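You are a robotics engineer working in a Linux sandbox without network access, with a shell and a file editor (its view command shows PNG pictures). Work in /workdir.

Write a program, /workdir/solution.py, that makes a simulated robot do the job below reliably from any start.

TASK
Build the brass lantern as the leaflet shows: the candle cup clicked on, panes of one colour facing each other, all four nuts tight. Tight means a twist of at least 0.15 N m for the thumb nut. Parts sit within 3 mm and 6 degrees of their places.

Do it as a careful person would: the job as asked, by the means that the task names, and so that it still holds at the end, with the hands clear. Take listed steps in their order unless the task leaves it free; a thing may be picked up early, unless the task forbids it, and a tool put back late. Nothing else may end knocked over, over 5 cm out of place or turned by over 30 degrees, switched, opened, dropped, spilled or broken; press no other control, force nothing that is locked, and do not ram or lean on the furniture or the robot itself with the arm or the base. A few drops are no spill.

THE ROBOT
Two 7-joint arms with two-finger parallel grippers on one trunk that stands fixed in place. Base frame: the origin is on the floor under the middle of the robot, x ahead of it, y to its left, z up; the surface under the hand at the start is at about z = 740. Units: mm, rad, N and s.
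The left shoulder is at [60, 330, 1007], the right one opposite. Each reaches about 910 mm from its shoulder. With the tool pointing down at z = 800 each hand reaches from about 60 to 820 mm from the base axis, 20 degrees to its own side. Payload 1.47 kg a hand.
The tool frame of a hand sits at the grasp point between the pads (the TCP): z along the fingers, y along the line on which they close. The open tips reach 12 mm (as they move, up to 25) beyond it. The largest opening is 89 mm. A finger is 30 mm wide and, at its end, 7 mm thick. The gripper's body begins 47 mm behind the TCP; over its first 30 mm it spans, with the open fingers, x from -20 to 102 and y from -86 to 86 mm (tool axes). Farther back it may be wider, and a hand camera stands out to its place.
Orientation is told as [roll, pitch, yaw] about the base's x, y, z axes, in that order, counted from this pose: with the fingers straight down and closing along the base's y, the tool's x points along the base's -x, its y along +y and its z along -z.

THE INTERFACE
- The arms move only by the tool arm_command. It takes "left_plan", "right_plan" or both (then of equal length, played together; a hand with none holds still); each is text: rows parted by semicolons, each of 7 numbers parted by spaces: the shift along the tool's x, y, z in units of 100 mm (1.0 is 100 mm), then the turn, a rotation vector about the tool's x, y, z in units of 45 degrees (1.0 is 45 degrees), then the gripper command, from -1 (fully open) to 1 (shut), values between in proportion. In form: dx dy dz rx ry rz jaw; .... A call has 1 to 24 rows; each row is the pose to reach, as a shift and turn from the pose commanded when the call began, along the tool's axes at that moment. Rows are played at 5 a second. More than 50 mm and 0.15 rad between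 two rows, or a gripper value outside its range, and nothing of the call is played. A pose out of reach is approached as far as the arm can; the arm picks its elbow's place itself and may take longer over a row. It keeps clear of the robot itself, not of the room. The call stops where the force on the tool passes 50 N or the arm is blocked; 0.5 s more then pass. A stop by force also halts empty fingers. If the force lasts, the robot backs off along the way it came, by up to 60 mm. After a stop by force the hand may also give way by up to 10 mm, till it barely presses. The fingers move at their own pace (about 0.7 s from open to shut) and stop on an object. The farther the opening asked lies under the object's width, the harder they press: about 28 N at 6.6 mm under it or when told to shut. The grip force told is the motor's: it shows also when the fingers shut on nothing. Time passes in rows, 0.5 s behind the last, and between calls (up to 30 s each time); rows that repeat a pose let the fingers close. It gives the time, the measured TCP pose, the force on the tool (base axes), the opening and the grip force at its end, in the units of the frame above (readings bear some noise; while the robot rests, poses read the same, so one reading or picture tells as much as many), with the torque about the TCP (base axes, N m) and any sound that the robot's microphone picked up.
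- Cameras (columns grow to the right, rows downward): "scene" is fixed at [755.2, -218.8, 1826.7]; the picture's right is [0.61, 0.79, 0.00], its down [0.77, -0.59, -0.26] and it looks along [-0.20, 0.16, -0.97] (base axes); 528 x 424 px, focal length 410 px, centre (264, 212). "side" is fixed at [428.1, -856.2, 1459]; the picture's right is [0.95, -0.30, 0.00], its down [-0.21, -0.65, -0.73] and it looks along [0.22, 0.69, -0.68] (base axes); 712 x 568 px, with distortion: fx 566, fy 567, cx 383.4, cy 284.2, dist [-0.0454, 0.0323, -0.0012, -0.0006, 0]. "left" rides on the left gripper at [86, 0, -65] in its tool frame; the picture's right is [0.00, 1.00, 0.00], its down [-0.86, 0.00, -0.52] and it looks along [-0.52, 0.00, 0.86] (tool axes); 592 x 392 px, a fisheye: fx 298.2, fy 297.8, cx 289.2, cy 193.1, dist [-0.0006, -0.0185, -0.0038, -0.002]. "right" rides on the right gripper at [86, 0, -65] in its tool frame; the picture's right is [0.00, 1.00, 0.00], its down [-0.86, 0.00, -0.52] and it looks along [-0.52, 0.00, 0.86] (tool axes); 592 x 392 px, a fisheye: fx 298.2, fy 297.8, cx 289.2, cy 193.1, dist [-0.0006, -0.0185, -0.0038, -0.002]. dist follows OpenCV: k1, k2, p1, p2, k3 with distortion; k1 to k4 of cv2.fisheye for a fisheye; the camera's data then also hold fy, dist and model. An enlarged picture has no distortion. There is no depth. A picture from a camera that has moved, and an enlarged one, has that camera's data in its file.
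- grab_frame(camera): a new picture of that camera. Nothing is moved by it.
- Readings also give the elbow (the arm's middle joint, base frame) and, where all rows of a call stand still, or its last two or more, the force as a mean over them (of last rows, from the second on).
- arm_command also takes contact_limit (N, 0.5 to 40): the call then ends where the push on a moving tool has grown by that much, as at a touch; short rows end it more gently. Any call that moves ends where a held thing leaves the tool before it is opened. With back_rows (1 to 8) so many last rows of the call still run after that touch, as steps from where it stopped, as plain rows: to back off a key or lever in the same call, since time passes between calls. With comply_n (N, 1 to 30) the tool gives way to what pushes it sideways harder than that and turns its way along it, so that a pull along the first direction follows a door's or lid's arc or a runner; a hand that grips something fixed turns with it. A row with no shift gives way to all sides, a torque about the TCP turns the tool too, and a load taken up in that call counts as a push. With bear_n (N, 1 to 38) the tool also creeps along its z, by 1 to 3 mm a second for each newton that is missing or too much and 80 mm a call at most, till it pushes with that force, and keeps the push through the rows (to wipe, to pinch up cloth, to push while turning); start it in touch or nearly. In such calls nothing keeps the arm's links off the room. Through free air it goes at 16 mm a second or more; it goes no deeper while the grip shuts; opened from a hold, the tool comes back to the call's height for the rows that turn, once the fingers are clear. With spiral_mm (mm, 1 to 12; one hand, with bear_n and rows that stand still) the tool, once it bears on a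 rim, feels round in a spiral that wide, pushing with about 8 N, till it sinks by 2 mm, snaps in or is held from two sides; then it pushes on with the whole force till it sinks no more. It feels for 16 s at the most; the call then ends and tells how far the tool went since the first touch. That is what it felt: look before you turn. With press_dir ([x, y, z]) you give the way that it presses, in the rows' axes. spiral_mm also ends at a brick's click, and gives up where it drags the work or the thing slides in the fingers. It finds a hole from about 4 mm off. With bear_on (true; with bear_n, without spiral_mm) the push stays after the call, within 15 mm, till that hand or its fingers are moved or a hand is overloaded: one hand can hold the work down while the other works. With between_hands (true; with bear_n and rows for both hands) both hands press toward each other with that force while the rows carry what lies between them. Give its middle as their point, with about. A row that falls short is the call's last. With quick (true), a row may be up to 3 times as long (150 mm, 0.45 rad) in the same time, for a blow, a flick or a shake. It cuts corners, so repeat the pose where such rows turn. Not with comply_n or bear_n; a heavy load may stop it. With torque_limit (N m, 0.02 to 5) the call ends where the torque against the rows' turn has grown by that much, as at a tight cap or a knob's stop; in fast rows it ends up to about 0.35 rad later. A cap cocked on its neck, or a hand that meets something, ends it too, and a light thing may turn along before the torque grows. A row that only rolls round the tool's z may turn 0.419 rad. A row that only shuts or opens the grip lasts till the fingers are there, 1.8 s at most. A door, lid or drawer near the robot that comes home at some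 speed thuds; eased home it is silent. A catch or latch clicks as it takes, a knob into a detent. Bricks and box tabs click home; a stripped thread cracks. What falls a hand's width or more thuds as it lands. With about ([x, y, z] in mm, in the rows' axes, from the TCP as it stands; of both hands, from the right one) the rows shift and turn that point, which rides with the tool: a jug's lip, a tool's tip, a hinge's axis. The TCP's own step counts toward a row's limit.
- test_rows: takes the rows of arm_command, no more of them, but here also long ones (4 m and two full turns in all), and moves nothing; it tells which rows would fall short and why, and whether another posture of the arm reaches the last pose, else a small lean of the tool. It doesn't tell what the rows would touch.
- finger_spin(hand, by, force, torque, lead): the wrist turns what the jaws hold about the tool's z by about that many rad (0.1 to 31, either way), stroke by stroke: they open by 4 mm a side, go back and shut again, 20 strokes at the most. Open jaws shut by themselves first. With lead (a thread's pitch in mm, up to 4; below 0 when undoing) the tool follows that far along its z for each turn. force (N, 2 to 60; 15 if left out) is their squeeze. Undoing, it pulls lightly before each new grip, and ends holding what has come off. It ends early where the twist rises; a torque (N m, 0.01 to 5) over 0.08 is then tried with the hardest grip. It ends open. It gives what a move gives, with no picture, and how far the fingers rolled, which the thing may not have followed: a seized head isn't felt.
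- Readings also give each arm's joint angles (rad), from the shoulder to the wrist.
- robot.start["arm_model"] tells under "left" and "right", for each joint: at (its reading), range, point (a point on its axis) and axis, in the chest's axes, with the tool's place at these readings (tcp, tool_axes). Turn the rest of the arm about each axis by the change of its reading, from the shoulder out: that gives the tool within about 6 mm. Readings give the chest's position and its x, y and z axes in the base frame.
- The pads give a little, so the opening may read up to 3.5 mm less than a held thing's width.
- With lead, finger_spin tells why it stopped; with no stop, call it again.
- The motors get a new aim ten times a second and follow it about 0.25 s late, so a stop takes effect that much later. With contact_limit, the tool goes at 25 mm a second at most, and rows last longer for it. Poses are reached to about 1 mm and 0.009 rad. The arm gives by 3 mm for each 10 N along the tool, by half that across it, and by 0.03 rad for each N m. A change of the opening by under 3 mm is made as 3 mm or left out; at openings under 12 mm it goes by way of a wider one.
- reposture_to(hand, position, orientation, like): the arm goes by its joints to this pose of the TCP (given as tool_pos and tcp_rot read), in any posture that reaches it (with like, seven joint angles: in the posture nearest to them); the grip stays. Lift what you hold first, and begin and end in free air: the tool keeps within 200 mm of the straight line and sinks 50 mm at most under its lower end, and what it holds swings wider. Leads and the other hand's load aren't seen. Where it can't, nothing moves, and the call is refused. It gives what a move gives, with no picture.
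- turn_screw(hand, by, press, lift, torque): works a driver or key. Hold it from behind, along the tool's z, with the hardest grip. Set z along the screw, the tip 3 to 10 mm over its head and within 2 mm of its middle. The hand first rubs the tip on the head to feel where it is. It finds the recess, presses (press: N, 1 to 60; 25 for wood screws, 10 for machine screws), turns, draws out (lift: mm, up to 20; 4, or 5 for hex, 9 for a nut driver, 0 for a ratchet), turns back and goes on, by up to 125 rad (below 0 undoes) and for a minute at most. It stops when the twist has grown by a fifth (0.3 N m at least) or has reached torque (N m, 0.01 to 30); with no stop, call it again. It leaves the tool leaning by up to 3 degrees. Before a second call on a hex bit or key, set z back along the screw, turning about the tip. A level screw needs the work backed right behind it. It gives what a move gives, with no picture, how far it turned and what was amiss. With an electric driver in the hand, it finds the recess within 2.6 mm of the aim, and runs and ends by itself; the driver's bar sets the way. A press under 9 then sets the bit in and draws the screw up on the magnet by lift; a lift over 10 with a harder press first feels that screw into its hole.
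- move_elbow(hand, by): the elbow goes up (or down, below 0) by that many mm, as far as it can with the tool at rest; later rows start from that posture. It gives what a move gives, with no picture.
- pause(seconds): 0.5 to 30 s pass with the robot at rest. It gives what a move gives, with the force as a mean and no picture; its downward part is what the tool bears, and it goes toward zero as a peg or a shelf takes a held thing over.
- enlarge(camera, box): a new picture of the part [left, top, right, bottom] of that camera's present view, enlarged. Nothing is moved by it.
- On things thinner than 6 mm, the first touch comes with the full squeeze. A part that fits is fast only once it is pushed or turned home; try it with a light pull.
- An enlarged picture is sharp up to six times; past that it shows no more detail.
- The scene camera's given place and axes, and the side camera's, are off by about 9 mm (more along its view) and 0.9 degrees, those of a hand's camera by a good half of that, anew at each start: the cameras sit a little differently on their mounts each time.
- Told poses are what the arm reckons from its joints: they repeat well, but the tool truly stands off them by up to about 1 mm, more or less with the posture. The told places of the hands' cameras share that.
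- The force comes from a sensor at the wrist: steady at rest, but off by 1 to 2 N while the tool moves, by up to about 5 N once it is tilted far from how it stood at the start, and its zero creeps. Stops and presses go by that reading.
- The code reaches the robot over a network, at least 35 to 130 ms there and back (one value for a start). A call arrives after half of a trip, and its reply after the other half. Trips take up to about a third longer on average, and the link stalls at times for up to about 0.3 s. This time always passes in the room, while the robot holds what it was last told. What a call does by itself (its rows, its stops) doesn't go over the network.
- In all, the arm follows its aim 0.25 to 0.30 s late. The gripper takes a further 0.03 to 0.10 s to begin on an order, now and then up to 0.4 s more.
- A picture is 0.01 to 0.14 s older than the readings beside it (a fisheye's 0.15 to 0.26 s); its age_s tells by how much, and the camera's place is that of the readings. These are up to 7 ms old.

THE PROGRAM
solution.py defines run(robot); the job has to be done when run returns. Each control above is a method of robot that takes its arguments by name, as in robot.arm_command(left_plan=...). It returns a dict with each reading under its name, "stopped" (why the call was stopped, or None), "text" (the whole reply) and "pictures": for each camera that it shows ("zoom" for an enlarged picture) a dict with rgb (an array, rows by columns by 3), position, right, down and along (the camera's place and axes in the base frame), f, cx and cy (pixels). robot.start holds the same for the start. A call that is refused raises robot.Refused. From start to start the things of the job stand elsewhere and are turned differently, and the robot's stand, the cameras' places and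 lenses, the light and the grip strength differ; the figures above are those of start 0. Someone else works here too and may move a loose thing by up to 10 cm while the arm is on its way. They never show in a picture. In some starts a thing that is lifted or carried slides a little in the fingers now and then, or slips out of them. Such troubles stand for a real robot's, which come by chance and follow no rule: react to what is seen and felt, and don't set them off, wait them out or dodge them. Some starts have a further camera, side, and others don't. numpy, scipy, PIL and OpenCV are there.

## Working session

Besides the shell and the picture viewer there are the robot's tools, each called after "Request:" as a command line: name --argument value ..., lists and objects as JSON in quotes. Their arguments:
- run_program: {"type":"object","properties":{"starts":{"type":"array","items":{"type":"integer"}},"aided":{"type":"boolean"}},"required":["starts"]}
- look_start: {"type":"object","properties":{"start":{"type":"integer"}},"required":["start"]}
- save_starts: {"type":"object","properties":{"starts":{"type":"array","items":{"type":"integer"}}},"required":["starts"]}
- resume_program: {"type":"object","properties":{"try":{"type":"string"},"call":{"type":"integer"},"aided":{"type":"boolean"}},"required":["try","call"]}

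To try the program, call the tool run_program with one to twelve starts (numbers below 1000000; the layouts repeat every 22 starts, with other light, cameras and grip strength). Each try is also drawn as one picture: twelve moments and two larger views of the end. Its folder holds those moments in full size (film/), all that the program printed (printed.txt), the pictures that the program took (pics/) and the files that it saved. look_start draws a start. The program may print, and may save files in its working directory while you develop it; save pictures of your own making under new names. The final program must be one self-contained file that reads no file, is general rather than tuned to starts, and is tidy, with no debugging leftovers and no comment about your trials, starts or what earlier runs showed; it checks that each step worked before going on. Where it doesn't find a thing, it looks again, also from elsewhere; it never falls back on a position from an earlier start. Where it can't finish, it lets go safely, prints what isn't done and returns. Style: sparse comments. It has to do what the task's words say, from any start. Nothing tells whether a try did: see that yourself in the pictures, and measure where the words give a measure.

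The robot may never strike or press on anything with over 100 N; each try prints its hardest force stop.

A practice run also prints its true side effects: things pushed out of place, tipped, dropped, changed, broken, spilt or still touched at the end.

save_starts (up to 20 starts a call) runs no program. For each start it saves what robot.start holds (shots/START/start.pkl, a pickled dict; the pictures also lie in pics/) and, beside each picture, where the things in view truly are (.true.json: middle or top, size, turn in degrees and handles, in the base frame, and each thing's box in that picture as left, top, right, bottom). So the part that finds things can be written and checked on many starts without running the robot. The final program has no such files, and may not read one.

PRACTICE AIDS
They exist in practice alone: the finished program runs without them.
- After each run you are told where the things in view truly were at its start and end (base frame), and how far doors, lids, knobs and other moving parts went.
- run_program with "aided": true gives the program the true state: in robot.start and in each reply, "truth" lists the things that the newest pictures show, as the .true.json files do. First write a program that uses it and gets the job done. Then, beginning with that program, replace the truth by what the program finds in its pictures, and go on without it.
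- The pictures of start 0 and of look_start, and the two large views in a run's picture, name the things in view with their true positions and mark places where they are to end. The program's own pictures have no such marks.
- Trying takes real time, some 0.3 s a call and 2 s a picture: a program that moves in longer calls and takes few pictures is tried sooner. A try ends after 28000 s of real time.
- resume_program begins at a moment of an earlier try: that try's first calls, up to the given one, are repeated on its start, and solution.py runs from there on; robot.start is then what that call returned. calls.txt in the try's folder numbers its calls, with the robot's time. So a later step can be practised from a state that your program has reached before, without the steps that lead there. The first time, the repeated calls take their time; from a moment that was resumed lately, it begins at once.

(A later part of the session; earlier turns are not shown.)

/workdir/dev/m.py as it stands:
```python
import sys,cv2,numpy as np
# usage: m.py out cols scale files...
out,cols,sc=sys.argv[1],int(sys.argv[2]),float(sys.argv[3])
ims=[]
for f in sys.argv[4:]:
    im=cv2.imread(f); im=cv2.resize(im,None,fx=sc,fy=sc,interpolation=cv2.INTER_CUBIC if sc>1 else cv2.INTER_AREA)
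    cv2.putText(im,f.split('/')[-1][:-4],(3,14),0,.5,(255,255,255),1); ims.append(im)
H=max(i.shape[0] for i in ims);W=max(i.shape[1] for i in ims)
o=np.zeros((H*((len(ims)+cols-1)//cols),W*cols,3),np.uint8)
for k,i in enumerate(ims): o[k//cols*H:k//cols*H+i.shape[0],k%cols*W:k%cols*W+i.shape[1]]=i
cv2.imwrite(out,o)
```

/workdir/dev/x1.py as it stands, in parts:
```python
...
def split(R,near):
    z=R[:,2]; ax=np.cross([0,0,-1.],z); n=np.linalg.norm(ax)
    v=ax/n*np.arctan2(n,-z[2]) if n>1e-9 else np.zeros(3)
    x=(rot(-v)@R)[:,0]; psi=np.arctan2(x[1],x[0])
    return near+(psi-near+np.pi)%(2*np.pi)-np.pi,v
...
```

```bash
cd /workdir; grep -n "STEP\|MISHAP" runs/013_start4/log.txt | tail -14; awk '/STEP 12/,/MISHAP 366/' runs/013_start4/log.txt | cut -c1-260 | head -90
```

```text
549:STEP 10 fit_on ('pane', 'blue')
576:STEP 11 fit_on ('pane', 'orange')
603:STEP 12 fit_on ('pane', 'blue')
634:MISHAP 358 try 1 the pane is not where it was
666:MISHAP 366 try 2 the pane can't be gripped
700:MISHAP 376 try 3 the pane can't be gripped
734:MISHAP 386 try 4 the pane can't be gripped
768:MISHAP 396 try 5 the pane can't be gripped
802:MISHAP 406 try 6 the pane can't be gripped
836:MISHAP 416 try 7 the pane can't be gripped
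870:MISHAP 426 try 8 the pane can't be gripped
904:MISHAP 436 try 9 the pane can't be gripped
939:STEP 12 put_down ()
941:STEP 12 stand_clear ()
STEP 12 fit_on ('pane', 'blue')
=== saved fit12 call 341 time 711.1 real 1282
  plan left pane [743.1, 225.1, 783.9] None 0.0s
  plan right pane [743.1, 225.1, 783.9] None 0.0s
  !! take the pane can't be taken to its place
  plan left pane [743.1, 225.1, 783.9] ('cost 0.84', '[7.3, -0.0, 74.6] R[-0.0, -150.0, -0.0]', 19, 'pick', [47.71, 1.1, -1.89, 0.59], [0.03, -0.5, -0.87], 'place', [40.79, 0.48, -0.21, 0.13], [0.35, -0.35, -0.87]) 0.1s
  plan right pane [743.1, 225.1, 783.9] None 0.0s
  #342 716s/1287 l arm_c n18  -> [745.2, 259.9, 869.8] F[0.5, 0.3, -0.1] T[-0.07, 0.05, -0.03] op18.7/0.1 q[0.3, 1.3, -1.7] 
  sight pane [740.3, 225.3, 748.8] R[0.4, -0.1, 88.4] scores [0.82] truth d[0.4, 0.1, -0.2] yaw -92.0 tilt 0 z[749.0, 821.0]
  #344 717s/1291 l arm_c n2  -> [741.2, 252.4, 857.7] F[0.3, 0.2, -0.5] T[-0.09, 0.02, -0.02] op18.7/0.1 q[0.3, 1.2, -1.7] 
  #345 720s/1294 l arm_c n8 {'contact_limit': 4} -> [740.6, 231.9, 823.4] F[0.4, 0.1, -0.1] T[-0.05, 0.05, -0.03] op18.7/0.1 q[0.3, 1.1, -1.7] 
  feel -> 0.0 3.1s
  #346 721s/1295 l arm_c n1  -> [740.7, 231.9, 823.5] F[0.6, 0.2, 0.0] T[-0.06, 0.05, -0.03] op3.2/25.2 q[0.3, 1.1, -1.7] 
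  take -> ('left', '[-31.0, -0.0, 68.3] R[0.0, 150.0, 0.0]') 13.0s
  #347 722s/1297 l arm_c n3  -> [740.7, 232.4, 858.3] F[0.4, 0.1, -0.9] T[-0.08, 0.04, -0.03] op3.2/25.4 q[0.3, 1.2, -1.7] 
  #348 725s/1302 r arm_c n13  -> [350.2, -439.8, 1023.3] F[-0.1, -0.6, 0.4] T[0.08, -0.01, -0.02] op18.7/0.0 q[-0.3, 1.4, 0.4] 
  #349 730s/1309 l arm_c n18  -> [680.6, -169.3, 839.2] F[0.6, 0.6, -0.5] T[-0.11, 0.05, -0.07] op3.2/25.3 q[0.2, 0.5, -0.2] 
  load score 0.70 step [-1.25, -0.19, -0.7] [-0.25, -0.94, -0.23] doubt [0.37, 0.06, 0.55] [0.13, 1.22, 0.14]
  #351 731s/1312 l arm_c n2  -> [681.5, -170.0, 827.0] F[0.6, 0.5, -0.4] T[-0.1, 0.06, -0.07] op3.2/25.8 q[0.2, 0.5, -0.2] 
  #352 732s/1315 l arm_c n5 {'contact_limit': 3} -> [682.0, -169.9, 815.2] F[0.6, 0.6, 0.3] T[-0.09, 0.09, -0.07] op3.2/25.5 q[0.2, 0.5, -0.2] ['stopped in row 5']
  feel -> 4.625253651064379 2.8s
  #353 733s/1316 l arm_c n1  -> [681.4, -169.6, 815.1] F[0.8, 0.7, -0.5] T[-0.13, 0.06, -0.08] op18.7/0.1 q[0.2, 0.5, -0.2] 
  #354 735s/1318 l arm_c n4  -> [680.7, -169.9, 854.4] F[0.4, 0.4, -0.6] T[-0.09, 0.01, -0.05] op18.7/0.0 q[0.2, 0.5, -0.2] 
  plan left pane [686.1, -174.1, 776.6] None 0.0s
  plan right pane [686.1, -174.1, 776.6] ('cost 0.03', '[0.0, 0.0, 76.6] R[0.0, 180.0, 0.0]', 19, 'pick', [74.84, 1.01, -1.03, 0.0], [-0.01, -0.0, -1.0], 'place', [114.48, 1.02, 0.53, 0.0], [-0.0, 0.0, -1.0]) 0.0s
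  #355 738s/1322 l arm_c n13  -> [513.3, 134.9, 972.8] F[0.5, -0.1, -0.6] T[-0.02, 0.06, -0.02] op18.7/0.2 q[0.1, 0.8, 0.2] 
  #356 742s/1325 l arm_c n12  -> [346.6, 439.1, 1019.0] F[0.4, 0.3, -0.2] T[-0.06, 0.05, 0.0] op18.7/0.0 q[-0.2, 1.3, 0.4] 
  #357 745s/1329 r arm_c n15  -> [685.5, -174.0, 873.3] F[-0.1, -0.3, 0.5] T[0.02, -0.02, -0.02] op18.7/0.0 q[0.1, 1.1, 1.0] 
  !! sight the pane is not where it was
  sight pane [685.9, -174.1, 740.6] R[0.4, 0.3, 134.8] scores [0.2] truth d[-27.9, -26.1, 34.6] yaw -45.0 tilt 90 z[740.0, 743.0]
  !! take the pane is not where it was
MISHAP 358 try 1 the pane is not where it was
=== saved m358 call 358 time 745.1 real 1331
  #359 748s/1333 r arm_c n10  -> [688.7, -213.1, 911.5] F[-0.1, -0.2, -0.1] T[0.01, -0.01, -0.02] op88.7/0.1 q[0.1, 1.2, 1.6] 
  #361 752s/1339 r arm_c n15  -> [694.1, -177.1, 915.0] F[-0.1, -0.6, 0.3] T[0.08, 0.0, 0.01] op88.7/0.1 q[-0.1, 0.9, 0.7] 
  #363 755s/1345 r arm_c n16  -> [691.4, -167.0, 915.6] F[0.1, -0.6, 0.3] T[0.06, 0.02, 0.0] op88.7/0.1 q[0.1, 0.9, -0.7] 
  #365 759s/1351 r arm_c n15  -> [669.5, -138.7, 910.9] F[0.0, -0.4, 0.1] T[0.04, 0.02, -0.02] op88.7/0.1 q[-0.1, 1.2, -1.6] 
=== saved reg366 call 366 time 759.2 real 1353
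  lantern [566.2, -59.6, 740.7] R[0.4, -0.1, 53.7] score 0.45 step [0.2, 1.0, 0.2] [0.28, -0.22, 0.07] truth d[1.0, -0.7, 0.5] yaw -126.0 tilt 0 z[740.0, 892.0]
  register post 1.7s
    P board wood [661.4, -401.8, 761.9] 0.84 tilt 0 
    P rack wood [644.3, 168.0, 750.8] 0.68 tilt 0 
    P foot brass [566.3, -60.1, 816.7] 0.75 tilt 0 truth d[0.3, -0.1, 0.7] yaw -126.0 tilt 0 z[740.0, 892.0]
    P roof brass [712.5, -584.7, 784.6] 0.84 tilt 5 truth d[-0.5, 1.3, 0.6] yaw 118.0 tilt 5 z[740.0, 828.0]
    P pane orange [676.9, 226.6, 783.1] 0.71 tilt 3 truth d[2.9, -0.4, -1.9] yaw -91.0 tilt 0 z[749.0, 821.0]
    P nut brass [723.3, -382.7, 761.7] 0.74 tilt 90 
    P nut brass [569.3, -625.2, 753.5] 0.63 tilt 144 
    P nut brass [614.1, -419.1, 761.4] 0.61 tilt 90 
    P nut brass [578.5, -534.7, 765.1] 0.60 tilt 0 
    P pane blue [713.3, -147.4, 742.5] 0.77 tilt 90 truth d[-0.7, 0.6, 0.5] yaw -45.0 tilt 90 z[740.0, 743.0]
    missing []
  plan left pane [713.3, -147.4, 742.5] None 0.0s
  plan right pane [713.3, -147.4, 742.5] None 0.0s
  !! take the pane can't be taken to its place
  plan left pane [713.3, -147.4, 742.5] None 0.0s
  plan right pane [713.3, -147.4, 742.5] None 0.0s
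  plan left pane [713.3, -147.4, 742.5] None 0.0s
  plan right pane [713.3, -147.4, 742.5] None 0.0s
  plan left pane [713.3, -147.4, 742.5] None 0.0s
  plan right pane [713.3, -147.4, 742.5] None 0.0s
  plan left pane [713.3, -147.4, 742.5] None 0.0s
  plan right pane [713.3, -147.4, 742.5] None 0.0s
  !! take the pane can't be gripped
MISHAP 366 try 2 the pane can't be gripped
STEP 12 put_down ()
=== saved put12 call 446 time 934.2 real 1601
STEP 12 stand_clear ()
=== saved sta12 call 446 time 934.2 real 1601
  #447 938s/1606 r arm_c n13  -> [504.0, -293.3, 972.7] F[-0.1, -0.2, 0.6] T[0.01, -0.02, -0.01] op88.7/0.0 q[0.1, 1.1, -0.6] 
  #448 942s/1609 r arm_c n13  -> [349.7, -439.9, 1022.7] F[0.0, -0.2, 0.1] T[0.02, 0.01, -0.01] op88.7/0.1 q[0.1, 1.3, 0.0] 
```

View /workdir/runs/013_start4/film.png

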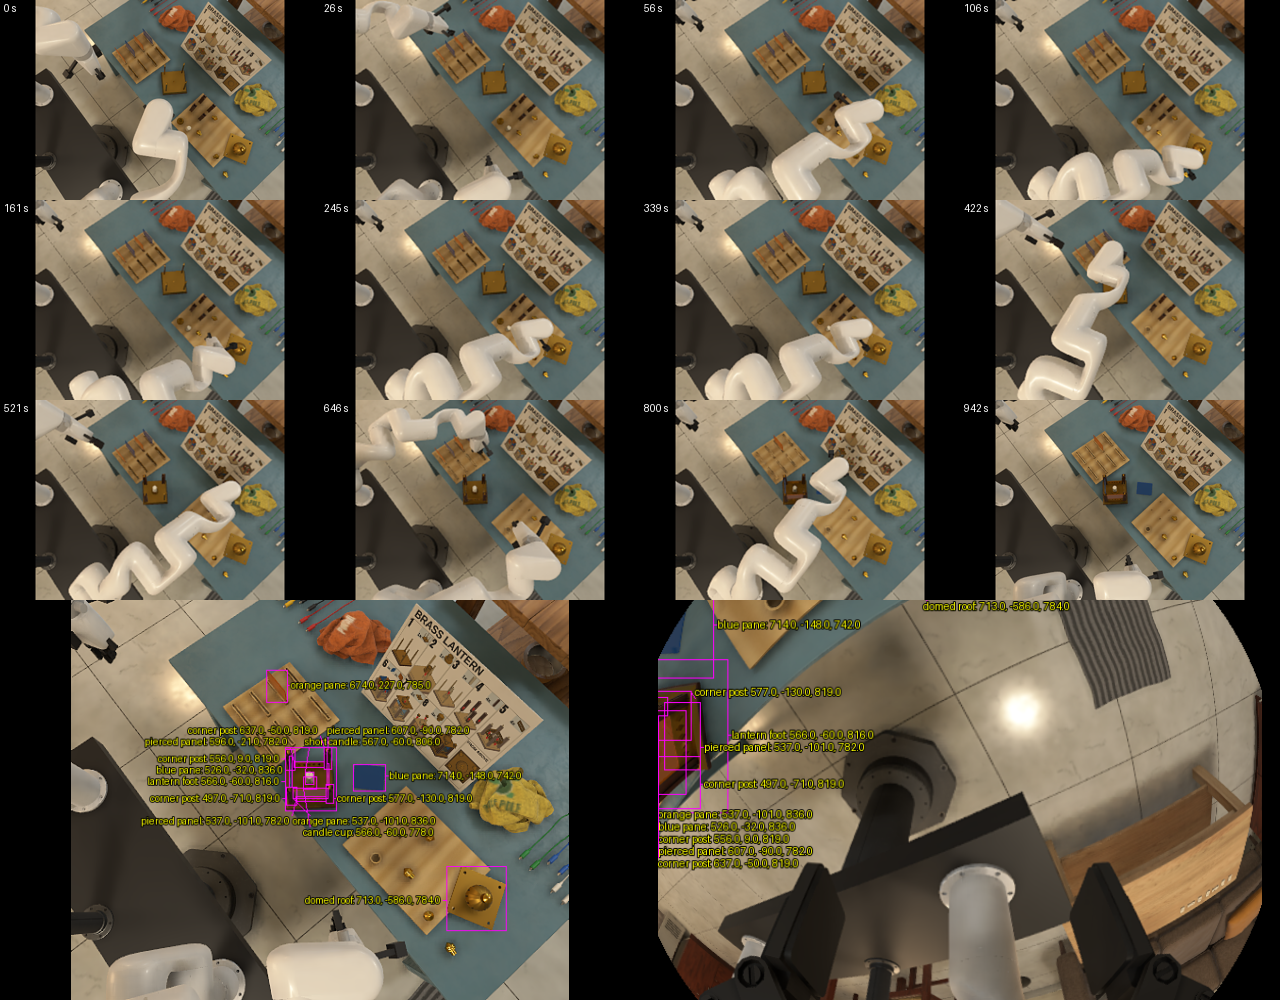

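```bash
cd /workdir; for s in 0 2 3 4; do echo == $s; stat -c '%w %y' runs/013_start$s/log.txt; grep "saved \(sec\|fet\|fit\|put\|sta\)" runs/013_start$s/log.txt | awk '{printf "%s:%d/%d ", $3,$7,$9}'; echo; done; awk '/STEP 0 secure/,/MISHAP 134/' runs/013_start2/log.txt | cut -c1-250 | grep -v "^    P \(pan\|post\|board\|rack\|roof\|cand\|cup\|foot\)" | head -120
```

```text
== 0
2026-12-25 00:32:00.212964312 +0000 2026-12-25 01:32:51.343114775 +0000
sec0:65/127 fet0:377/697 fit0:394/724 fit1:429/798 fit2:458/850 fit3:484/902 fit4:510/950 fit5:536/1002 fit6:562/1049 fit7:593/1097 fit8:628/1155 fit9:656/1205 fit10:682/1255 fit11:709/1308 fit12:737/1357 fit13:767/1415 fit14:794/1466 fit15:822/1513 fit16:1046/2081 fit17:1436/2989 fit18:1670/3369 put19:1886/3648 sta19:1886/3648 
== 2
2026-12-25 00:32:00.096964307 +0000 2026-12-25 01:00:31.781026868 +0000
sec0:139/245 fet0:606/970 fit0:625/994 fit1:659/1052 fit2:690/1098 fit3:716/1143 fit4:744/1187 fit5:771/1237 fit6:796/1285 put6:1068/1700 sta6:1068/1700 
== 3
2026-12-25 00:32:00.352964317 +0000 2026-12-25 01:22:55.861075993 +0000
sec0:65/123 fet0:116/196 fit0:136/223 fit1:175/299 fit2:204/357 fit3:231/404 fit4:257/452 fit5:283/506 fit6:309/553 fit7:348/622 fit8:379/678 fit9:409/736 fit10:439/805 fit11:467/859 fit12:494/917 fit13:523/969 fit14:551/1025 fit15:586/1084 fit16:823/1652 fit17:1011/2072 fit18:1234/2639 put19:1440/3048 sta19:1440/3048 
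== 4
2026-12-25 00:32:00.176964310 +0000 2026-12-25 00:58:49.662390449 +0000
sec0:64/118 fet0:351/626 fit0:369/648 fit1:406/716 fit2:435/770 fit3:460/820 fit4:486/873 fit5:513/921 fit6:538/979 fit7:569/1036 fit8:603/1091 fit9:637/1145 fit10:663/1189 fit11:687/1236 fit12:711/1282 put12:934/1601 sta12:934/1601 
STEP 0 secure_nuts ()
=== saved sec0 call 50 time 139.8 real 245
  plan left nut [564.5, -177.5, 763.0] None 0.9s
  plan right nut [564.5, -177.5, 763.0] None 0.3s
  plan left nut [564.5, -177.5, 763.0] None 0.1s
  plan right nut [564.5, -177.5, 763.0] None 0.3s
  plan left nut [564.5, -177.5, 763.0] None 0.1s
  plan right nut [564.5, -177.5, 763.0] None 0.3s
  plan left nut [564.5, -177.5, 763.0] None 0.1s
  plan right nut [564.5, -177.5, 763.0] None 0.3s
  plan left nut [564.5, -177.5, 763.0] None 0.1s
  plan right nut [564.5, -177.5, 763.0] None 0.3s
  plan left nut [564.5, -177.5, 763.0] None 0.3s
  plan right nut [564.5, -177.5, 763.0] ('cost 0.65', '[0.0, 13.9, 10.0] R[46.7, -46.7, 80.9]', 40.8, 'pick', [144.93, 1.02, 0.78, 0.41], [-0.04, -0.4, -0.92], 'place', [173.62, 0.78, -2.05, 0.78], [0.13, -0.48, -0.87]) 0.2s
  #51 159s/265 r arm_c n13  -> [606.4, -107.9, 909.3] F[0.1, 0.0, -0.3] T[-0.05, -0.01, -0.02] op41.1/0.1 q[-0.4, 1.2, -0.0] 
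  #52 162s/271 r arm_c n13  -> [567.4, -148.7, 826.7] F[0.2, -0.1, -0.3] T[-0.02, 0.01, -0.02] op41.1/0.1 q[-0.5, 1.2, -0.7] 
  sight nut [560.5, -171.4, 748.1] R[-0.3, -0.3, 0.0] scores [0.37, 0.25, 0.29, 0.24] 
  plan left nut [560.4, -171.3, 764.6] ('cost 1.65', '[0.0, 14.1, 34.8] R[104.1, -104.1, 37.9]', 40.8, 'pick', [107.0, 0.59, -1.73, 1.13], [0.0, -0.65, -0.76], 'place', [6.51, 0.42, -0.42, 0.31], [0.32, -0.56, -0.77]) 0.3s
  plan right nut [560.4, -171.3, 764.6] ('cost 0.04', '[0.0, 0.0, 34.0] R[127.3, 127.3, 0.0]', 40.8, 'pick', [200.54, 0.67, 1.25, 0.01], [0.01, -0.01, -1.0], 'place', [164.55, 0.74, 0.0, 0.0], [0.0, 0.0, -1.0]) 0.4s
  #54 165s/276 r arm_c n7  -> [559.3, -170.8, 836.6] F[0.4, 0.2, -0.5] T[-0.04, 0.07, -0.02] op41.1/0.1 q[-0.2, 0.8, -1.2] 
  sight nut [558.4, -176.7, 749.1] R[0.3, -0.3, -0.0] scores [0.39, 0.39, 0.24, 0.27] 
  #56 167s/279 r arm_c n2  -> [558.0, -177.7, 823.2] F[0.5, 0.1, -0.5] T[-0.02, 0.08, -0.02] op41.1/0.0 q[-0.2, 0.8, -1.2] 
  #57 170s/281 r arm_c n8 {'contact_limit': 4} -> [558.5, -177.5, 782.7] F[0.3, 0.2, -0.5] T[-0.03, 0.05, -0.03] op41.1/0.0 q[-0.2, 0.7, -1.1] 
  feel -> 0.0 2.0s
  #58 170s/283 r arm_c n1  -> [559.2, -177.6, 783.3] F[4.4, 0.7, -0.5] T[0.02, -0.18, -0.06] op29.9/27.7 q[-0.2, 0.7, -1.1] 
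  #59 172s/284 r arm_c n1  -> [558.7, -176.8, 783.0] F[0.3, 0.2, -0.3] T[-0.02, 0.05, -0.02] op40.8/0.1 q[-0.2, 0.7, -1.1] 
  #60 173s/286 r arm_c n3  -> [558.0, -177.3, 838.4] F[0.3, 0.1, -0.5] T[-0.01, 0.05, -0.02] op40.8/0.0 q[-0.1, 0.8, -1.2] 
  !! take the fingers missed the nut
MISHAP 60 try 1 the fingers missed the nut
=== saved m60 call 60 time 172.7 real 286
  #61 176s/290 r arm_c n15  -> [560.5, -198.0, 877.3] F[0.6, -0.1, -0.4] T[0.01, 0.09, -0.02] op88.7/0.0 q[-0.1, 0.9, 0.4] 
  #62 180s/295 r arm_c n15  -> [562.7, -215.9, 910.1] F[0.1, 0.1, -0.4] T[-0.02, 0.01, -0.02] op88.7/0.0 q[-0.1, 1.0, 1.7] 
  #64 184s/301 r arm_c n15  -> [567.0, -179.7, 914.7] F[0.1, -0.1, -0.4] T[-0.02, 0.0, -0.02] op88.7/0.1 q[-0.2, 0.7, 0.8] 
  #66 188s/307 r arm_c n16  -> [563.5, -170.4, 914.1] F[0.5, 0.1, -0.7] T[0.01, 0.07, -0.02] op88.7/0.1 q[0.2, 0.7, -0.8] 
  #68 191s/314 r arm_c n15  -> [540.1, -142.0, 909.9] F[0.4, 0.1, -0.3] T[0.0, 0.07, -0.01] op88.7/0.2 q[0.0, 1.0, -1.7] 
=== saved reg69 call 69 time 191.3 real 316
  lantern [677.9, 31.3, 740.2] R[0.0, -0.2, 88.8] score 0.60 step [-1.8, 0.7, 0.5] [-0.13, -0.14, 0.15] truth d[-0.4, -0.0, -0.4] yaw 89.0 tilt 0 z[740.0, 892.0]
  register post 7.5s
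    P nut brass [614.9, -231.9, 761.7] 0.67 tilt 90 
    P nut brass [564.1, -404.3, 759.7] 0.66 tilt 68 
    P nut brass [717.4, -306.8, 761.3] 0.65 tilt 90 
    P nut brass [559.6, -185.8, 763.6] 0.40 tilt 0 
    missing []
  plan left nut [564.1, -404.3, 759.7] None 0.1s
  plan right nut [564.1, -404.3, 759.7] ('cost 0.96', '[0.0, 11.0, 37.0] R[110.4, -110.4, 29.6]', 40.8, 'pick', [192.23, 0.96, 0.71, 0.85], [-0.02, -0.62, -0.78], 'place', [237.41, 0.49, 1.8, 1.07], [0.35, 0.35, -0.87]) 0.4s
  #70 200s/333 r arm_c n15  -> [566.0, -355.1, 820.6] F[-0.2, 0.0, -0.3] T[-0.07, -0.05, 0.02] op41.1/0.0 q[-0.7, 1.0, -0.8] 
  sight nut [579.4, -415.3, 761.5] R[52.1, -90.7, -91.1] scores [0.63, 0.63, 0.25, 0.22] 
  plan left nut [565.1, -407.0, 761.5] None 0.0s
  plan right nut [565.1, -407.0, 761.5] ('cost 2.21', '[-4.9, 18.4, 29.0] R[104.3, -80.0, 60.2]', 40.8, 'pick', [274.23, 0.46, 1.7, 1.34], [0.32, -0.44, -0.84], 'place', [147.8, 1.26, 2.48, 1.1], [0.22, 0.84, -0.5]) 0.9s
  #72 206s/343 r arm_c n19  -> [539.6, -372.7, 825.8] F[-0.1, 0.2, -0.6] T[-0.12, -0.04, -0.01] op41.1/0.0 q[-1.1, 0.5, -1.7] 
  sight nut [581.1, -415.4, 761.0] R[52.4, -90.8, -90.7] scores [0.58, 0.58, 0.32, 0.56] 
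  #74 207s/348 r arm_c n2  -> [545.5, -378.7, 812.9] F[-0.4, 0.1, -0.6] T[-0.12, -0.09, 0.01] op41.1/0.2 q[-1.2, 0.5, -1.7] 
  #75 210s/352 r arm_c n8 {'contact_limit': 4} -> [557.5, -395.7, 783.1] F[-0.5, -0.1, -0.2] T[-0.14, -0.1, 0.01] op41.1/0.0 q[-1.3, 0.4, -1.6] ['stopped in row 8']
  feel -> 3.795206864236948 4.4s
  #76 211s/355 r arm_c n1  -> [556.8, -394.9, 782.7] F[-0.4, 0.2, -0.5] T[-0.12, -0.08, 0.01] op24.8/27.7 q[-1.3, 0.4, -1.6] 
  take -> ('right', '[-15.6, 0.0, 31.0] R[-104.3, 80.0, -60.2]') 31.0s
  #77 212s/357 r arm_c n3  -> [556.9, -395.1, 817.6] F[-0.1, 0.1, -0.8] T[-0.08, -0.03, 0.0] op24.8/27.6 q[-1.1, 0.5, -1.7] 
  #78 216s/362 r arm_c n15  -> [579.3, -391.2, 829.8] F[0.5, 0.0, -1.5] T[0.03, 0.06, -0.01] op24.8/27.8 q[0.6, 0.5, -2.7] 
  #79 220s/368 r arm_c n15  -> [596.3, -389.5, 802.4] F[0.4, -0.4, -1.4] T[0.12, 0.06, -0.01] op24.8/27.5 q[0.8, 1.1, -2.3] 
  load score 0.61 step [-0.19, -0.06, 2.49] [0.03, -0.54, -0.03] doubt [0.27, 0.06, 0.27] [0.28, 0.48, 0.35]
  #81 221s/372 r arm_c n2  -> [596.0, -391.8, 791.0] F[0.4, -0.2, -1.4] T[0.11, 0.07, -0.01] op24.8/27.8 q[0.8, 1.1, -2.4] 
  #82 223s/375 r arm_c n5 {'contact_limit': 3} -> [596.3, -391.8, 778.9] F[0.5, -0.5, -0.7] T[0.13, 0.05, -0.02] op24.8/28.2 q[0.8, 1.1, -2.4] ['stopped in row 5']
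  feel -> 3.6134086221956085 3.0s
  #83 224s/377 r arm_c n1  -> [596.3, -391.8, 778.9] F[0.3, -0.3, -0.7] T[0.1, 0.06, -0.02] op40.8/0.0 q[0.8, 1.1, -2.4] 
  #84 225s/379 r arm_c n6  -> [596.2, -391.5, 856.3] F[0.5, -0.2, -0.9] T[0.11, 0.07, 0.0] op40.8/0.1 q[0.8, 1.2, -2.3] 
  plan left nut [614.9, -231.9, 761.7] ('cost 1.85', '[5.5, 20.6, 26.8] R[111.7, 85.7, -52.1]', 40.8, 'pick', [47.25, 0.56, 1.03, 1.01], [0.66, -0.1, -0.74], 'place', [40.93, 0.5, -1.6, 1.31], [0.74, -0.2, -0.64]) 0.4s
  plan right nut [614.9, -231.9, 761.7] ('cost 2.06', '[-4.9, 18.4, 29.0] R[104.3, -80.0, 60.2]', 40.8, 'pick', [202.28, 0.65, 1.65, 1.01], [0.35, -0.42, -0.84], 'place', [119.19, 1.34, 2.45, 1.02], [0.0, 0.87, -0.5]) 1.4s
  #85 231s/386 r arm_c n14  -> [461.4, -417.6, 946.4] F[0.4, -0.2, -0.8] T[0.09, 0.07, 0.0] op40.8/0.1 q[0.6, 1.2, -1.0] 
  #86 234s/389 r arm_c n14  -> [350.1, -438.4, 1020.1] F[0.3, -0.1, -0.3] T[0.03, 0.06, 0.0] op40.8/0.0 q[0.3, 1.4, -0.1] 
  #87 240s/394 l arm_c n24  -> [565.4, -227.0, 822.1] F[0.2, -0.1, 0.3] T[0.0, 0.06, -0.02] op40.8/0.0 q[-1.0, 0.6, 1.1] 
  sight nut [630.2, -240.6, 762.0] R[55.0, -87.9, -87.9] scores [0.5, 0.5, 0.23, 0.51] 
  #89 241s/397 l arm_c n2  -> [575.8, -229.8, 811.0] F[0.1, -0.1, 0.3] T[0.0, 0.05, -0.04] op40.8/0.0 q[-1.0, 0.6, 1.1] 
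  #90 244s/402 l arm_c n8 {'contact_limit': 4} -> [601.4, -233.9, 782.7] F[0.2, -0.4, 0.5] T[-0.01, 0.02, -0.02] op40.8/0.1 q[-1.0, 0.6, 1.1] ['stopped in row 8']
  feel -> 1.60877636875058 5.8s
  #91 245s/406 l arm_c n1  -> [601.4, -233.9, 782.5] F[0.1, 0.2, 0.0] T[-0.03, 0.02, -0.06] op24.8/28.1 q[-1.0, 0.6, 1.1] 
  take -> ('left', '[6.8, -0.0, 33.6] R[-111.7, -85.7, 52.1]') 27.0s
  #92 247s/408 l arm_c n3  -> [600.7, -233.1, 817.6] F[0.1, -0.1, -0.4] T[0.0, 0.04, -0.03] op24.8/27.7 q[-0.9, 0.6, 1.0] 
  #93 251s/416 l arm_c n18  -> [597.1, -254.4, 913.1] F[0.2, 0.2, 0.2] T[-0.02, 0.12, -0.07] op24.8/28.1 q[-1.1, 0.7, -0.6] 
  #94 255s/427 l arm_c n18  -> [593.2, -270.3, 800.7] F[0.0, 0.0, -0.2] T[0.0, 0.06, -0.05] op24.8/28.6 q[-1.4, 0.6, -1.5] 
  load score 0.55 step [1.35, -0.09, 2.01] [0.23, -0.26, -0.29] doubt [0.32, 0.08, 0.31] [0.25, 0.37, 0.3]
  #96 256s/432 l arm_c n2  -> [592.2, -270.3, 790.1] F[0.1, 0.4, -0.5] T[-0.04, 0.04, -0.08] op24.8/27.0 q[-1.4, 0.6, -1.5] 
  #97 258s/434 l arm_c n5 {'contact_limit': 3} -> [593.1, -270.2, 779.0] F[0.5, -0.2, 0.6] T[-0.02, 0.03, -0.07] op24.8/27.7 q[-1.4, 0.6, -1.5] ['stopped in row 5']
  feel -> 4.856651535585722 2.5s
  #98 259s/436 l arm_c n1  -> [593.1, -270.1, 778.9] F[0.0, 0.2, 0.3] T[-0.02, 0.05, -0.07] op40.5/0.1 q[-1.4, 0.6, -1.5] 
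  #99 261s/437 l arm_c n5  -> [592.7, -270.4, 830.0] F[-0.1, -0.1, -0.1] T[-0.01, 0.0, -0.05] op40.8/0.1 q[-1.3, 0.6, -1.5] 
  plan left nut [717.4, -306.8, 761.3] None 0.0s
  plan right nut [717.4, -306.8, 761.3] None 3.6s
  plan left nut [717.4, -306.8, 761.3] None 0.0s
  plan right nut [717.4, -306.8, 761.3] None 3.6s
  plan left nut [717.4, -306.8, 761.3] None 0.0s
  plan right nut [717.4, -306.8, 761.3] None 3.2s
  plan left nut [717.4, -306.8, 761.3] None 0.0s
  plan right nut [717.4, -306.8, 761.3] None 3.5s
  plan left nut [717.4, -306.8, 761.3] None 0.0s
  plan right nut [717.4, -306.8, 761.3] None 2.7s
  plan left nut [717.4, -306.8, 761.3] None 0.0s
  plan right nut [717.4, -306.8, 761.3] ('cost 0.06', '[0.0, 16.0, 18.0] R[69.3, 69.3, -69.3]', 40.8, 'pick', [66.64, 0.96, -1.05, 0.01], [-0.0, 0.01, -1.0], 'place', [86.97, 0.9, 1.31, 0.0], [-0.0, 0.0, -1.0]) 0.0s
  #100 283s/473 l arm_c n23  -> [469.2, 95.2, 930.6] F[0.2, 0.4, 0.1] T[-0.06, 0.04, -0.06] op40.8/0.0 q[-0.2, 0.4, -0.7] 
  #101 288s/478 l arm_c n23  -> [352.6, 439.9, 1022.5] F[0.0, 0.1, 0.2] T[0.0, 0.0, -0.01] op40.5/0.0 q[-0.1, 1.3, 0.2] 
  #102 292s/482 r arm_c n15  -> [716.5, -306.1, 830.7] F[0.0, 0.0, -0.6] T[0.0, 0.01, 0.0] op40.8/0.0 q[-0.5, 1.2, 1.3] 
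  sight nut [727.1, -322.0, 760.8] R[31.4, -109.5, -108.9] scores [0.51, 0.53, 0.53, 0.31] 
  #104 293s/486 r arm_c n2  -> [717.1, -305.8, 815.0] F[0.0, 0.3, -0.3] T[-0.03, 0.02, -0.01] op40.8/0.1 q[-0.6, 1.1, 1.3] 
  #105 296s/491 r arm_c n8 {'contact_limit': 4} -> [717.4, -306.8, 775.4] F[0.1, -0.1, -0.2] T[0.02, 0.03, 0.0] op40.8/0.1 q[-0.6, 1.1, 1.4] 
  feel -> 0.0 4.9s
  #106 297s/493 r arm_c n1  -> [717.4, -306.7, 775.1] F[-0.1, 0.1, -0.2] T[0.0, -0.01, -0.01] op24.8/28.2 q[-0.6, 1.1, 1.4] 
  take -> ('right', '[18.0, 0.0, 16.0] R[-69.3, -69.3, 69.3]') 56.1s
  #107 298s/496 r arm_c n3  -> [717.1, -306.7, 810.1] F[0.0, -0.2, -1.0] T[0.04, 0.01, -0.01] op24.8/28.1 q[-0.6, 1.1, 1.3] 
  #108 301s/502 r arm_c n13  -> [706.4, -310.1, 827.2] F[0.3, 0.2, -0.8] T[-0.01, 0.05, -0.01] op24.8/28.2 q[-0.8, 1.2, 0.1] 
  #109 304s/507 r arm_c n13  -> [697.5, -313.0, 800.8] F[0.0, 0.0, -1.0] T[0.0, 0.02, -0.01] op24.8/27.8 q[-0.9, 1.2, -0.9] 
  load score 0.59 step [1.22, -0.02, -3.34] [0.0, 0.03, -0.12] doubt [0.24, 0.06, 0.25] [0.0, 0.39, 0.24]
  #111 306s/510 r arm_c n2  -> [697.3, -314.6, 784.8] F[0.0, 0.1, -0.9] T[-0.01, 0.01, -0.01] op24.8/27.9 q[-0.9, 1.2, -0.8] 
  #112 307s/512 r arm_c n5 {'contact_limit': 3} -> [697.2, -314.8, 775.0] F[0.5, 0.1, 0.1] T[0.02, 0.02, -0.01] op24.8/27.7 q[-0.9, 1.1, -0.8] ['stopped in row 4']
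  feel -> 5.0076213656869015 2.2s
  #113 308s/514 r arm_c n1  -> [697.2, -314.8, 775.0] F[0.1, 0.0, -0.3] T[0.01, 0.03, -0.01] op40.8/0.1 q[-0.9, 1.1, -0.8] 
  #114 310s/515 r arm_c n4  -> [696.6, -314.7, 820.2] F[-0.1, 0.2, -0.4] T[-0.02, 0.0, -0.01] op40.8/0.1 q[-0.9, 1.2, -0.9] 
  plan left nut [697.8, -312.2, 762.3] None 0.0s
  plan right nut [697.8, -312.2, 762.3] ('cost 1.55', '[0.0, 10.3, 30.3] R[104.1, 104.1, -37.9]', 40.8, 'pick', [93.39, 1.1, 2.21, 1.03], [0.18, 0.74, -0.65], 'place', [138.71, 0.74, -1.16, 1.08], [0.32, 0.56, -0.77]) 0.3s
  #115 313s/519 r arm_c n13  -> [684.0, -366.0, 808.3] F[0.4, -0.3, -0.6] T[0.09, 0.09, -0.01] op40.8/0.0 q[-0.5, 1.0, -1.4] 
  sight nut [695.5, -294.8, 760.5] R[89.3, -10.6, -10.7] scores [0.55, 0.55, 0.55, 0.56] 
  #117 315s/523 r arm_c n2  -> [680.6, -354.0, 796.6] F[0.2, -0.1, -1.0] T[0.11, 0.06, -0.03] op40.8/0.1 q[-0.5, 0.9, -1.4] 
```

```bash
cd /workdir/runs/013_start2; ls d*nut*; python3 ../../dev/m.py ../../v/a.png 3 0.7 d053_nut.jpg d055_nut.jpg d071_nut.jpg d116_nut.jpg d131_nut.jpg pics/002_right.png 2>&1; ls pics | head -8; sed -n '/MISHAP 119/,+1p' log.txt | head; grep -n "#11[6-9]\|#120" log.txt | cut -c1-220; grep "P nut\|missing" log.txt | head -16
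```

```text
d053_nut.jpg
d055_nut.jpg
d071_nut.jpg
d073_nut.jpg
d088_nut.jpg
d103_nut.jpg
d116_nut.jpg
d131_nut.jpg
d146_nut.jpg
d161_nut.jpg
d176_nut.jpg
d191_nut.jpg
d206_nut.jpg
d221_nut.jpg
d236_nut.jpg
[ WARN:0@0.022] global loadsave.cpp:275 findDecoder imread_('pics/002_right.png'): can't open/read file: check file path/integrity
Traceback (most recent call last):
  File "/workdir/runs/013_start2/../../dev/m.py", line 6, in <module>
    im=cv2.imread(f); im=cv2.resize(im,None,fx=sc,fy=sc,interpolation=cv2.INTER_CUBIC if sc>1 else cv2.INTER_AREA)
                         ~~~~~~~~~~^^^^^^^^^^^^^^^^^^^^^^^^^^^^^^^^^^^^^^^^^^^^^^^^^^^^^^^^^^^^^^^^^^^^^^^^^^^^^^^
cv2.error: OpenCV(4.12.0) /io/opencv/modules/imgproc/src/resize.cpp:4208: error: (-215:Assertion failed) !ssize.empty() in function 'resize'

000_left.json
000_left.png
000_right.json
000_right.png
000_scene.json
000_scene.png
000_side.json
000_side.png
MISHAP 119 try 2 the fingers met something beside the nut
=== saved m119 call 119 time 318.7 real 533
216:  #117 315s/523 r arm_c n2  -> [680.6, -354.0, 796.6] F[0.2, -0.1, -1.0] T[0.11, 0.06, -0.03] op40.8/0.1 q[-0.5, 0.9, -1.4] 
217:  #118 318s/530 r arm_c n8 {'contact_limit': 4} -> [686.9, -328.9, 776.5] F[0.4, 0.2, -0.2] T[0.14, 0.06, 0.0] op40.8/0.1 q[-0.5, 0.9, -1.4] ['stopped in row 8']
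219:  #119 319s/533 r arm_c n3  -> [678.4, -365.7, 805.6] F[0.3, -0.1, -0.7] T[0.09, 0.08, -0.03] op40.8/0.1 q[-0.5, 1.0, -1.4] 
223:  #120 320s/534 r arm_c n5  -> [678.5, -365.4, 856.7] F[0.3, -0.1, -0.7] T[0.09, 0.08, -0.02] op40.8/0.0 q[-0.5, 1.0, -1.4] 
    P nut brass [615.4, -234.6, 759.5] 0.67 tilt 90 
    P nut brass [565.5, -406.3, 760.5] 0.66 tilt 90 
    P nut brass [719.4, -308.7, 759.6] 0.66 tilt 89 
    missing [('nut', 'brass', 1)]
    P nut brass [615.2, -235.5, 760.0] 0.67 tilt 90 
    P nut brass [565.6, -405.9, 761.8] 0.66 tilt 90 
    P nut brass [718.4, -309.3, 762.0] 0.65 tilt 90 
    P nut brass [564.5, -177.5, 763.0] 0.40 tilt 143 
    missing []
    P nut brass [614.9, -231.9, 761.7] 0.67 tilt 90 
    P nut brass [564.1, -404.3, 759.7] 0.66 tilt 68 
    P nut brass [717.4, -306.8, 761.3] 0.65 tilt 90 
    P nut brass [559.6, -185.8, 763.6] 0.40 tilt 0 
    missing []
    P nut brass [614.5, -276.0, 765.5] 0.67 tilt 0 
    P nut brass [601.8, -369.7, 765.4] 0.66 tilt 0 
```

```bash
cd /workdir/runs/013_start2; ls pics | grep png | sed -n 5,12p;  python3 ../../dev/m.py ../../v/a.png 3 0.7 d053_nut.jpg d055_nut.jpg d116_nut.jpg pics/063_right.png pics/065_right.png pics/069_right.png 2>&1
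```

```text
008_left.png
010_left.png
013_left.png
016_left.png
018_left.png
022_right.png
025_right.png
027_right.png
[ WARN:0@0.028] global loadsave.cpp:275 findDecoder imread_('pics/065_right.png'): can't open/read file: check file path/integrity
Traceback (most recent call last):
  File "/workdir/runs/013_start2/../../dev/m.py", line 6, in <module>
    im=cv2.imread(f); im=cv2.resize(im,None,fx=sc,fy=sc,interpolation=cv2.INTER_CUBIC if sc>1 else cv2.INTER_AREA)
                         ~~~~~~~~~~^^^^^^^^^^^^^^^^^^^^^^^^^^^^^^^^^^^^^^^^^^^^^^^^^^^^^^^^^^^^^^^^^^^^^^^^^^^^^^^
cv2.error: OpenCV(4.12.0) /io/opencv/modules/imgproc/src/resize.cpp:4208: error: (-215:Assertion failed) !ssize.empty() in function 'resize'
```

View /workdir/v/a.png

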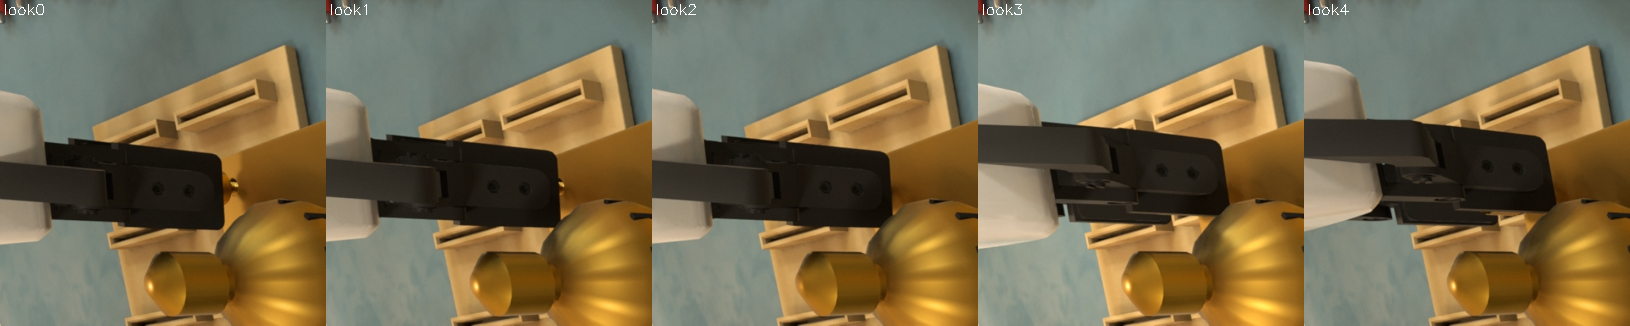

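```bash
cd /workdir/runs/013_start2; ls pics | grep png | tr '\n' ' ' | cut -c1-900; echo; head -40 views.txt | tr '\n' ';'; sed -n 50,72p calls.txt | tr '\n' ';'
```

```text
000_left.png 000_right.png 000_scene.png 000_side.png 008_left.png 010_left.png 013_left.png 016_left.png 018_left.png 022_right.png 025_right.png 027_right.png 030_right.png 032_right.png 035_right.png 039_left.png 042_left.png 044_left.png 047_left.png 049_left.png 053_right.png 056_right.png 058_right.png 061_right.png 063_right.png 066_right.png 070_zoom.png 072_zoom.png 082_right.png 084_right.png 086_right.png 089_right.png 091_zoom.png 094_zoom.png 102_zoom.png 111_zoom.png 119_zoom.png 128_zoom.png 136_zoom.png 142_zoom.png 150_right.png 153_right.png 155_right.png 157_right.png 159_zoom.png 167_right.png 169_right.png 172_right.png 174_right.png 176_zoom.png 184_right.png 186_right.png 188_right.png 190_right.png 193_zoom.png 200_right.png 202_right.png 205_right.png 207_right.png 209_zoom.png 217_right.png 219_right.png 221_right.png 223_right.png 225_zoom.png 233_right.png 235

5 left 88.7;7 left 88.7;9 left 88.7;11 left 88.7;13 left 88.7;16 right 88.7;18 right 88.7;20 right 88.7;22 right 88.7;24 right 88.7;26 right 88.7;29 left 88.7;31 left 88.7;33 left 88.7;35 left 88.7;37 left 88.7;40 right 88.7;42 right 88.7;44 right 88.7;46 right 88.7;48 right 88.7;50 right 88.7;53 right 41.1;55 right 41.1;63 right 88.7;65 right 88.7;67 right 88.7;69 right 88.7;71 right 41.1;73 right 41.1;80 right 24.8;88 left 40.8;95 left 24.8;103 right 40.8;110 right 24.8;116 right 40.8;123 right 88.4;125 right 88.4;127 right 88.4;129 right 88.4;50 139.9 s grab_frame;51 158.8 s arm_command;52 162.0 s arm_command;53 162.0 s enlarge;54 165.2 s arm_command;55 165.3 s enlarge;56 166.7 s arm_command;57 169.5 s arm_command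;58 170.5 s arm_command;59 171.5 s arm_command;60 172.7 s arm_command;61 176.4 s arm_command;62 180.0 s arm_command;63 180.1 s grab_frame;64 183.7 s arm_command;65 183.8 s grab_frame;66 187.6 s arm_command;67 187.7 s grab_frame;68 191.3 s arm_command;69 191.4 s grab_frame;70 199.9 s arm_command;71 200.0 s enlarge;72 205.8 s arm_command;
```

```bash
cd /workdir; cat > dev/pn.py <<'E'
import sys,glob
run=sys.argv[1]; fs=[f for f in sorted(glob.glob(f'/workdir/runs/{run}/pics/*.png'),key=lambda f:int(f.split('/')[-1].split('_')[0])) if '/000_' not in f]
ns=[int(l.split()[0]) for l in open(f'/workdir/runs/{run}/views.txt')]
m=dict(zip(ns[::-1],fs[::-1]))
print(' '.join(m[int(a)] for a in sys.argv[2:]))
E
cd runs/013_start2; python3 ../../dev/m.py ../../v/a.png 3 0.7 d053_nut.jpg d055_nut.jpg d116_nut.jpg $(python3 ../../dev/pn.py 013_start2 63 65 69)
```

```text
(no output)
```

View /workdir/v/a.png

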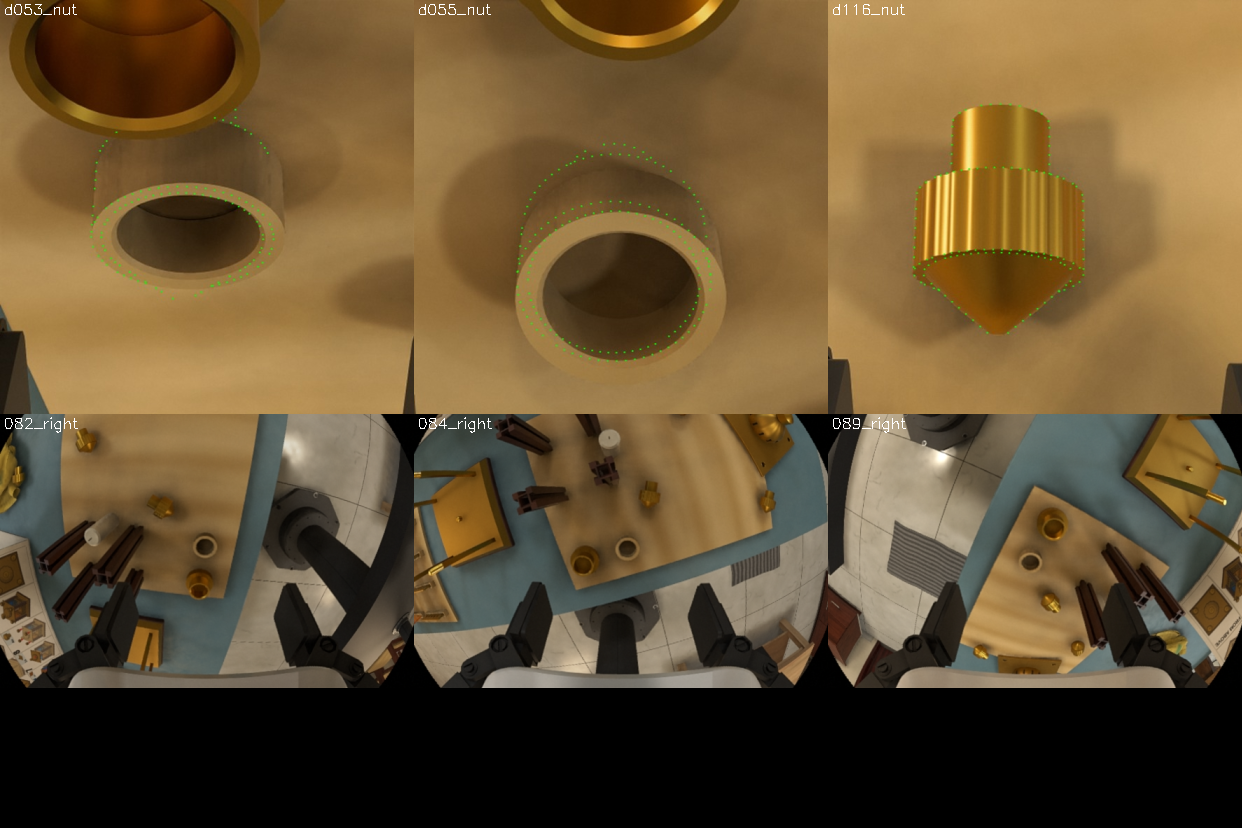

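```bash
cd /workdir/runs/013_start2; python3 ../../dev/m.py ../../v/a.png 3 0.9 pics/000_scene.png $(python3 ../../dev/pn.py 013_start2 16 18 20 22 44)
```

```text
(no output)
```

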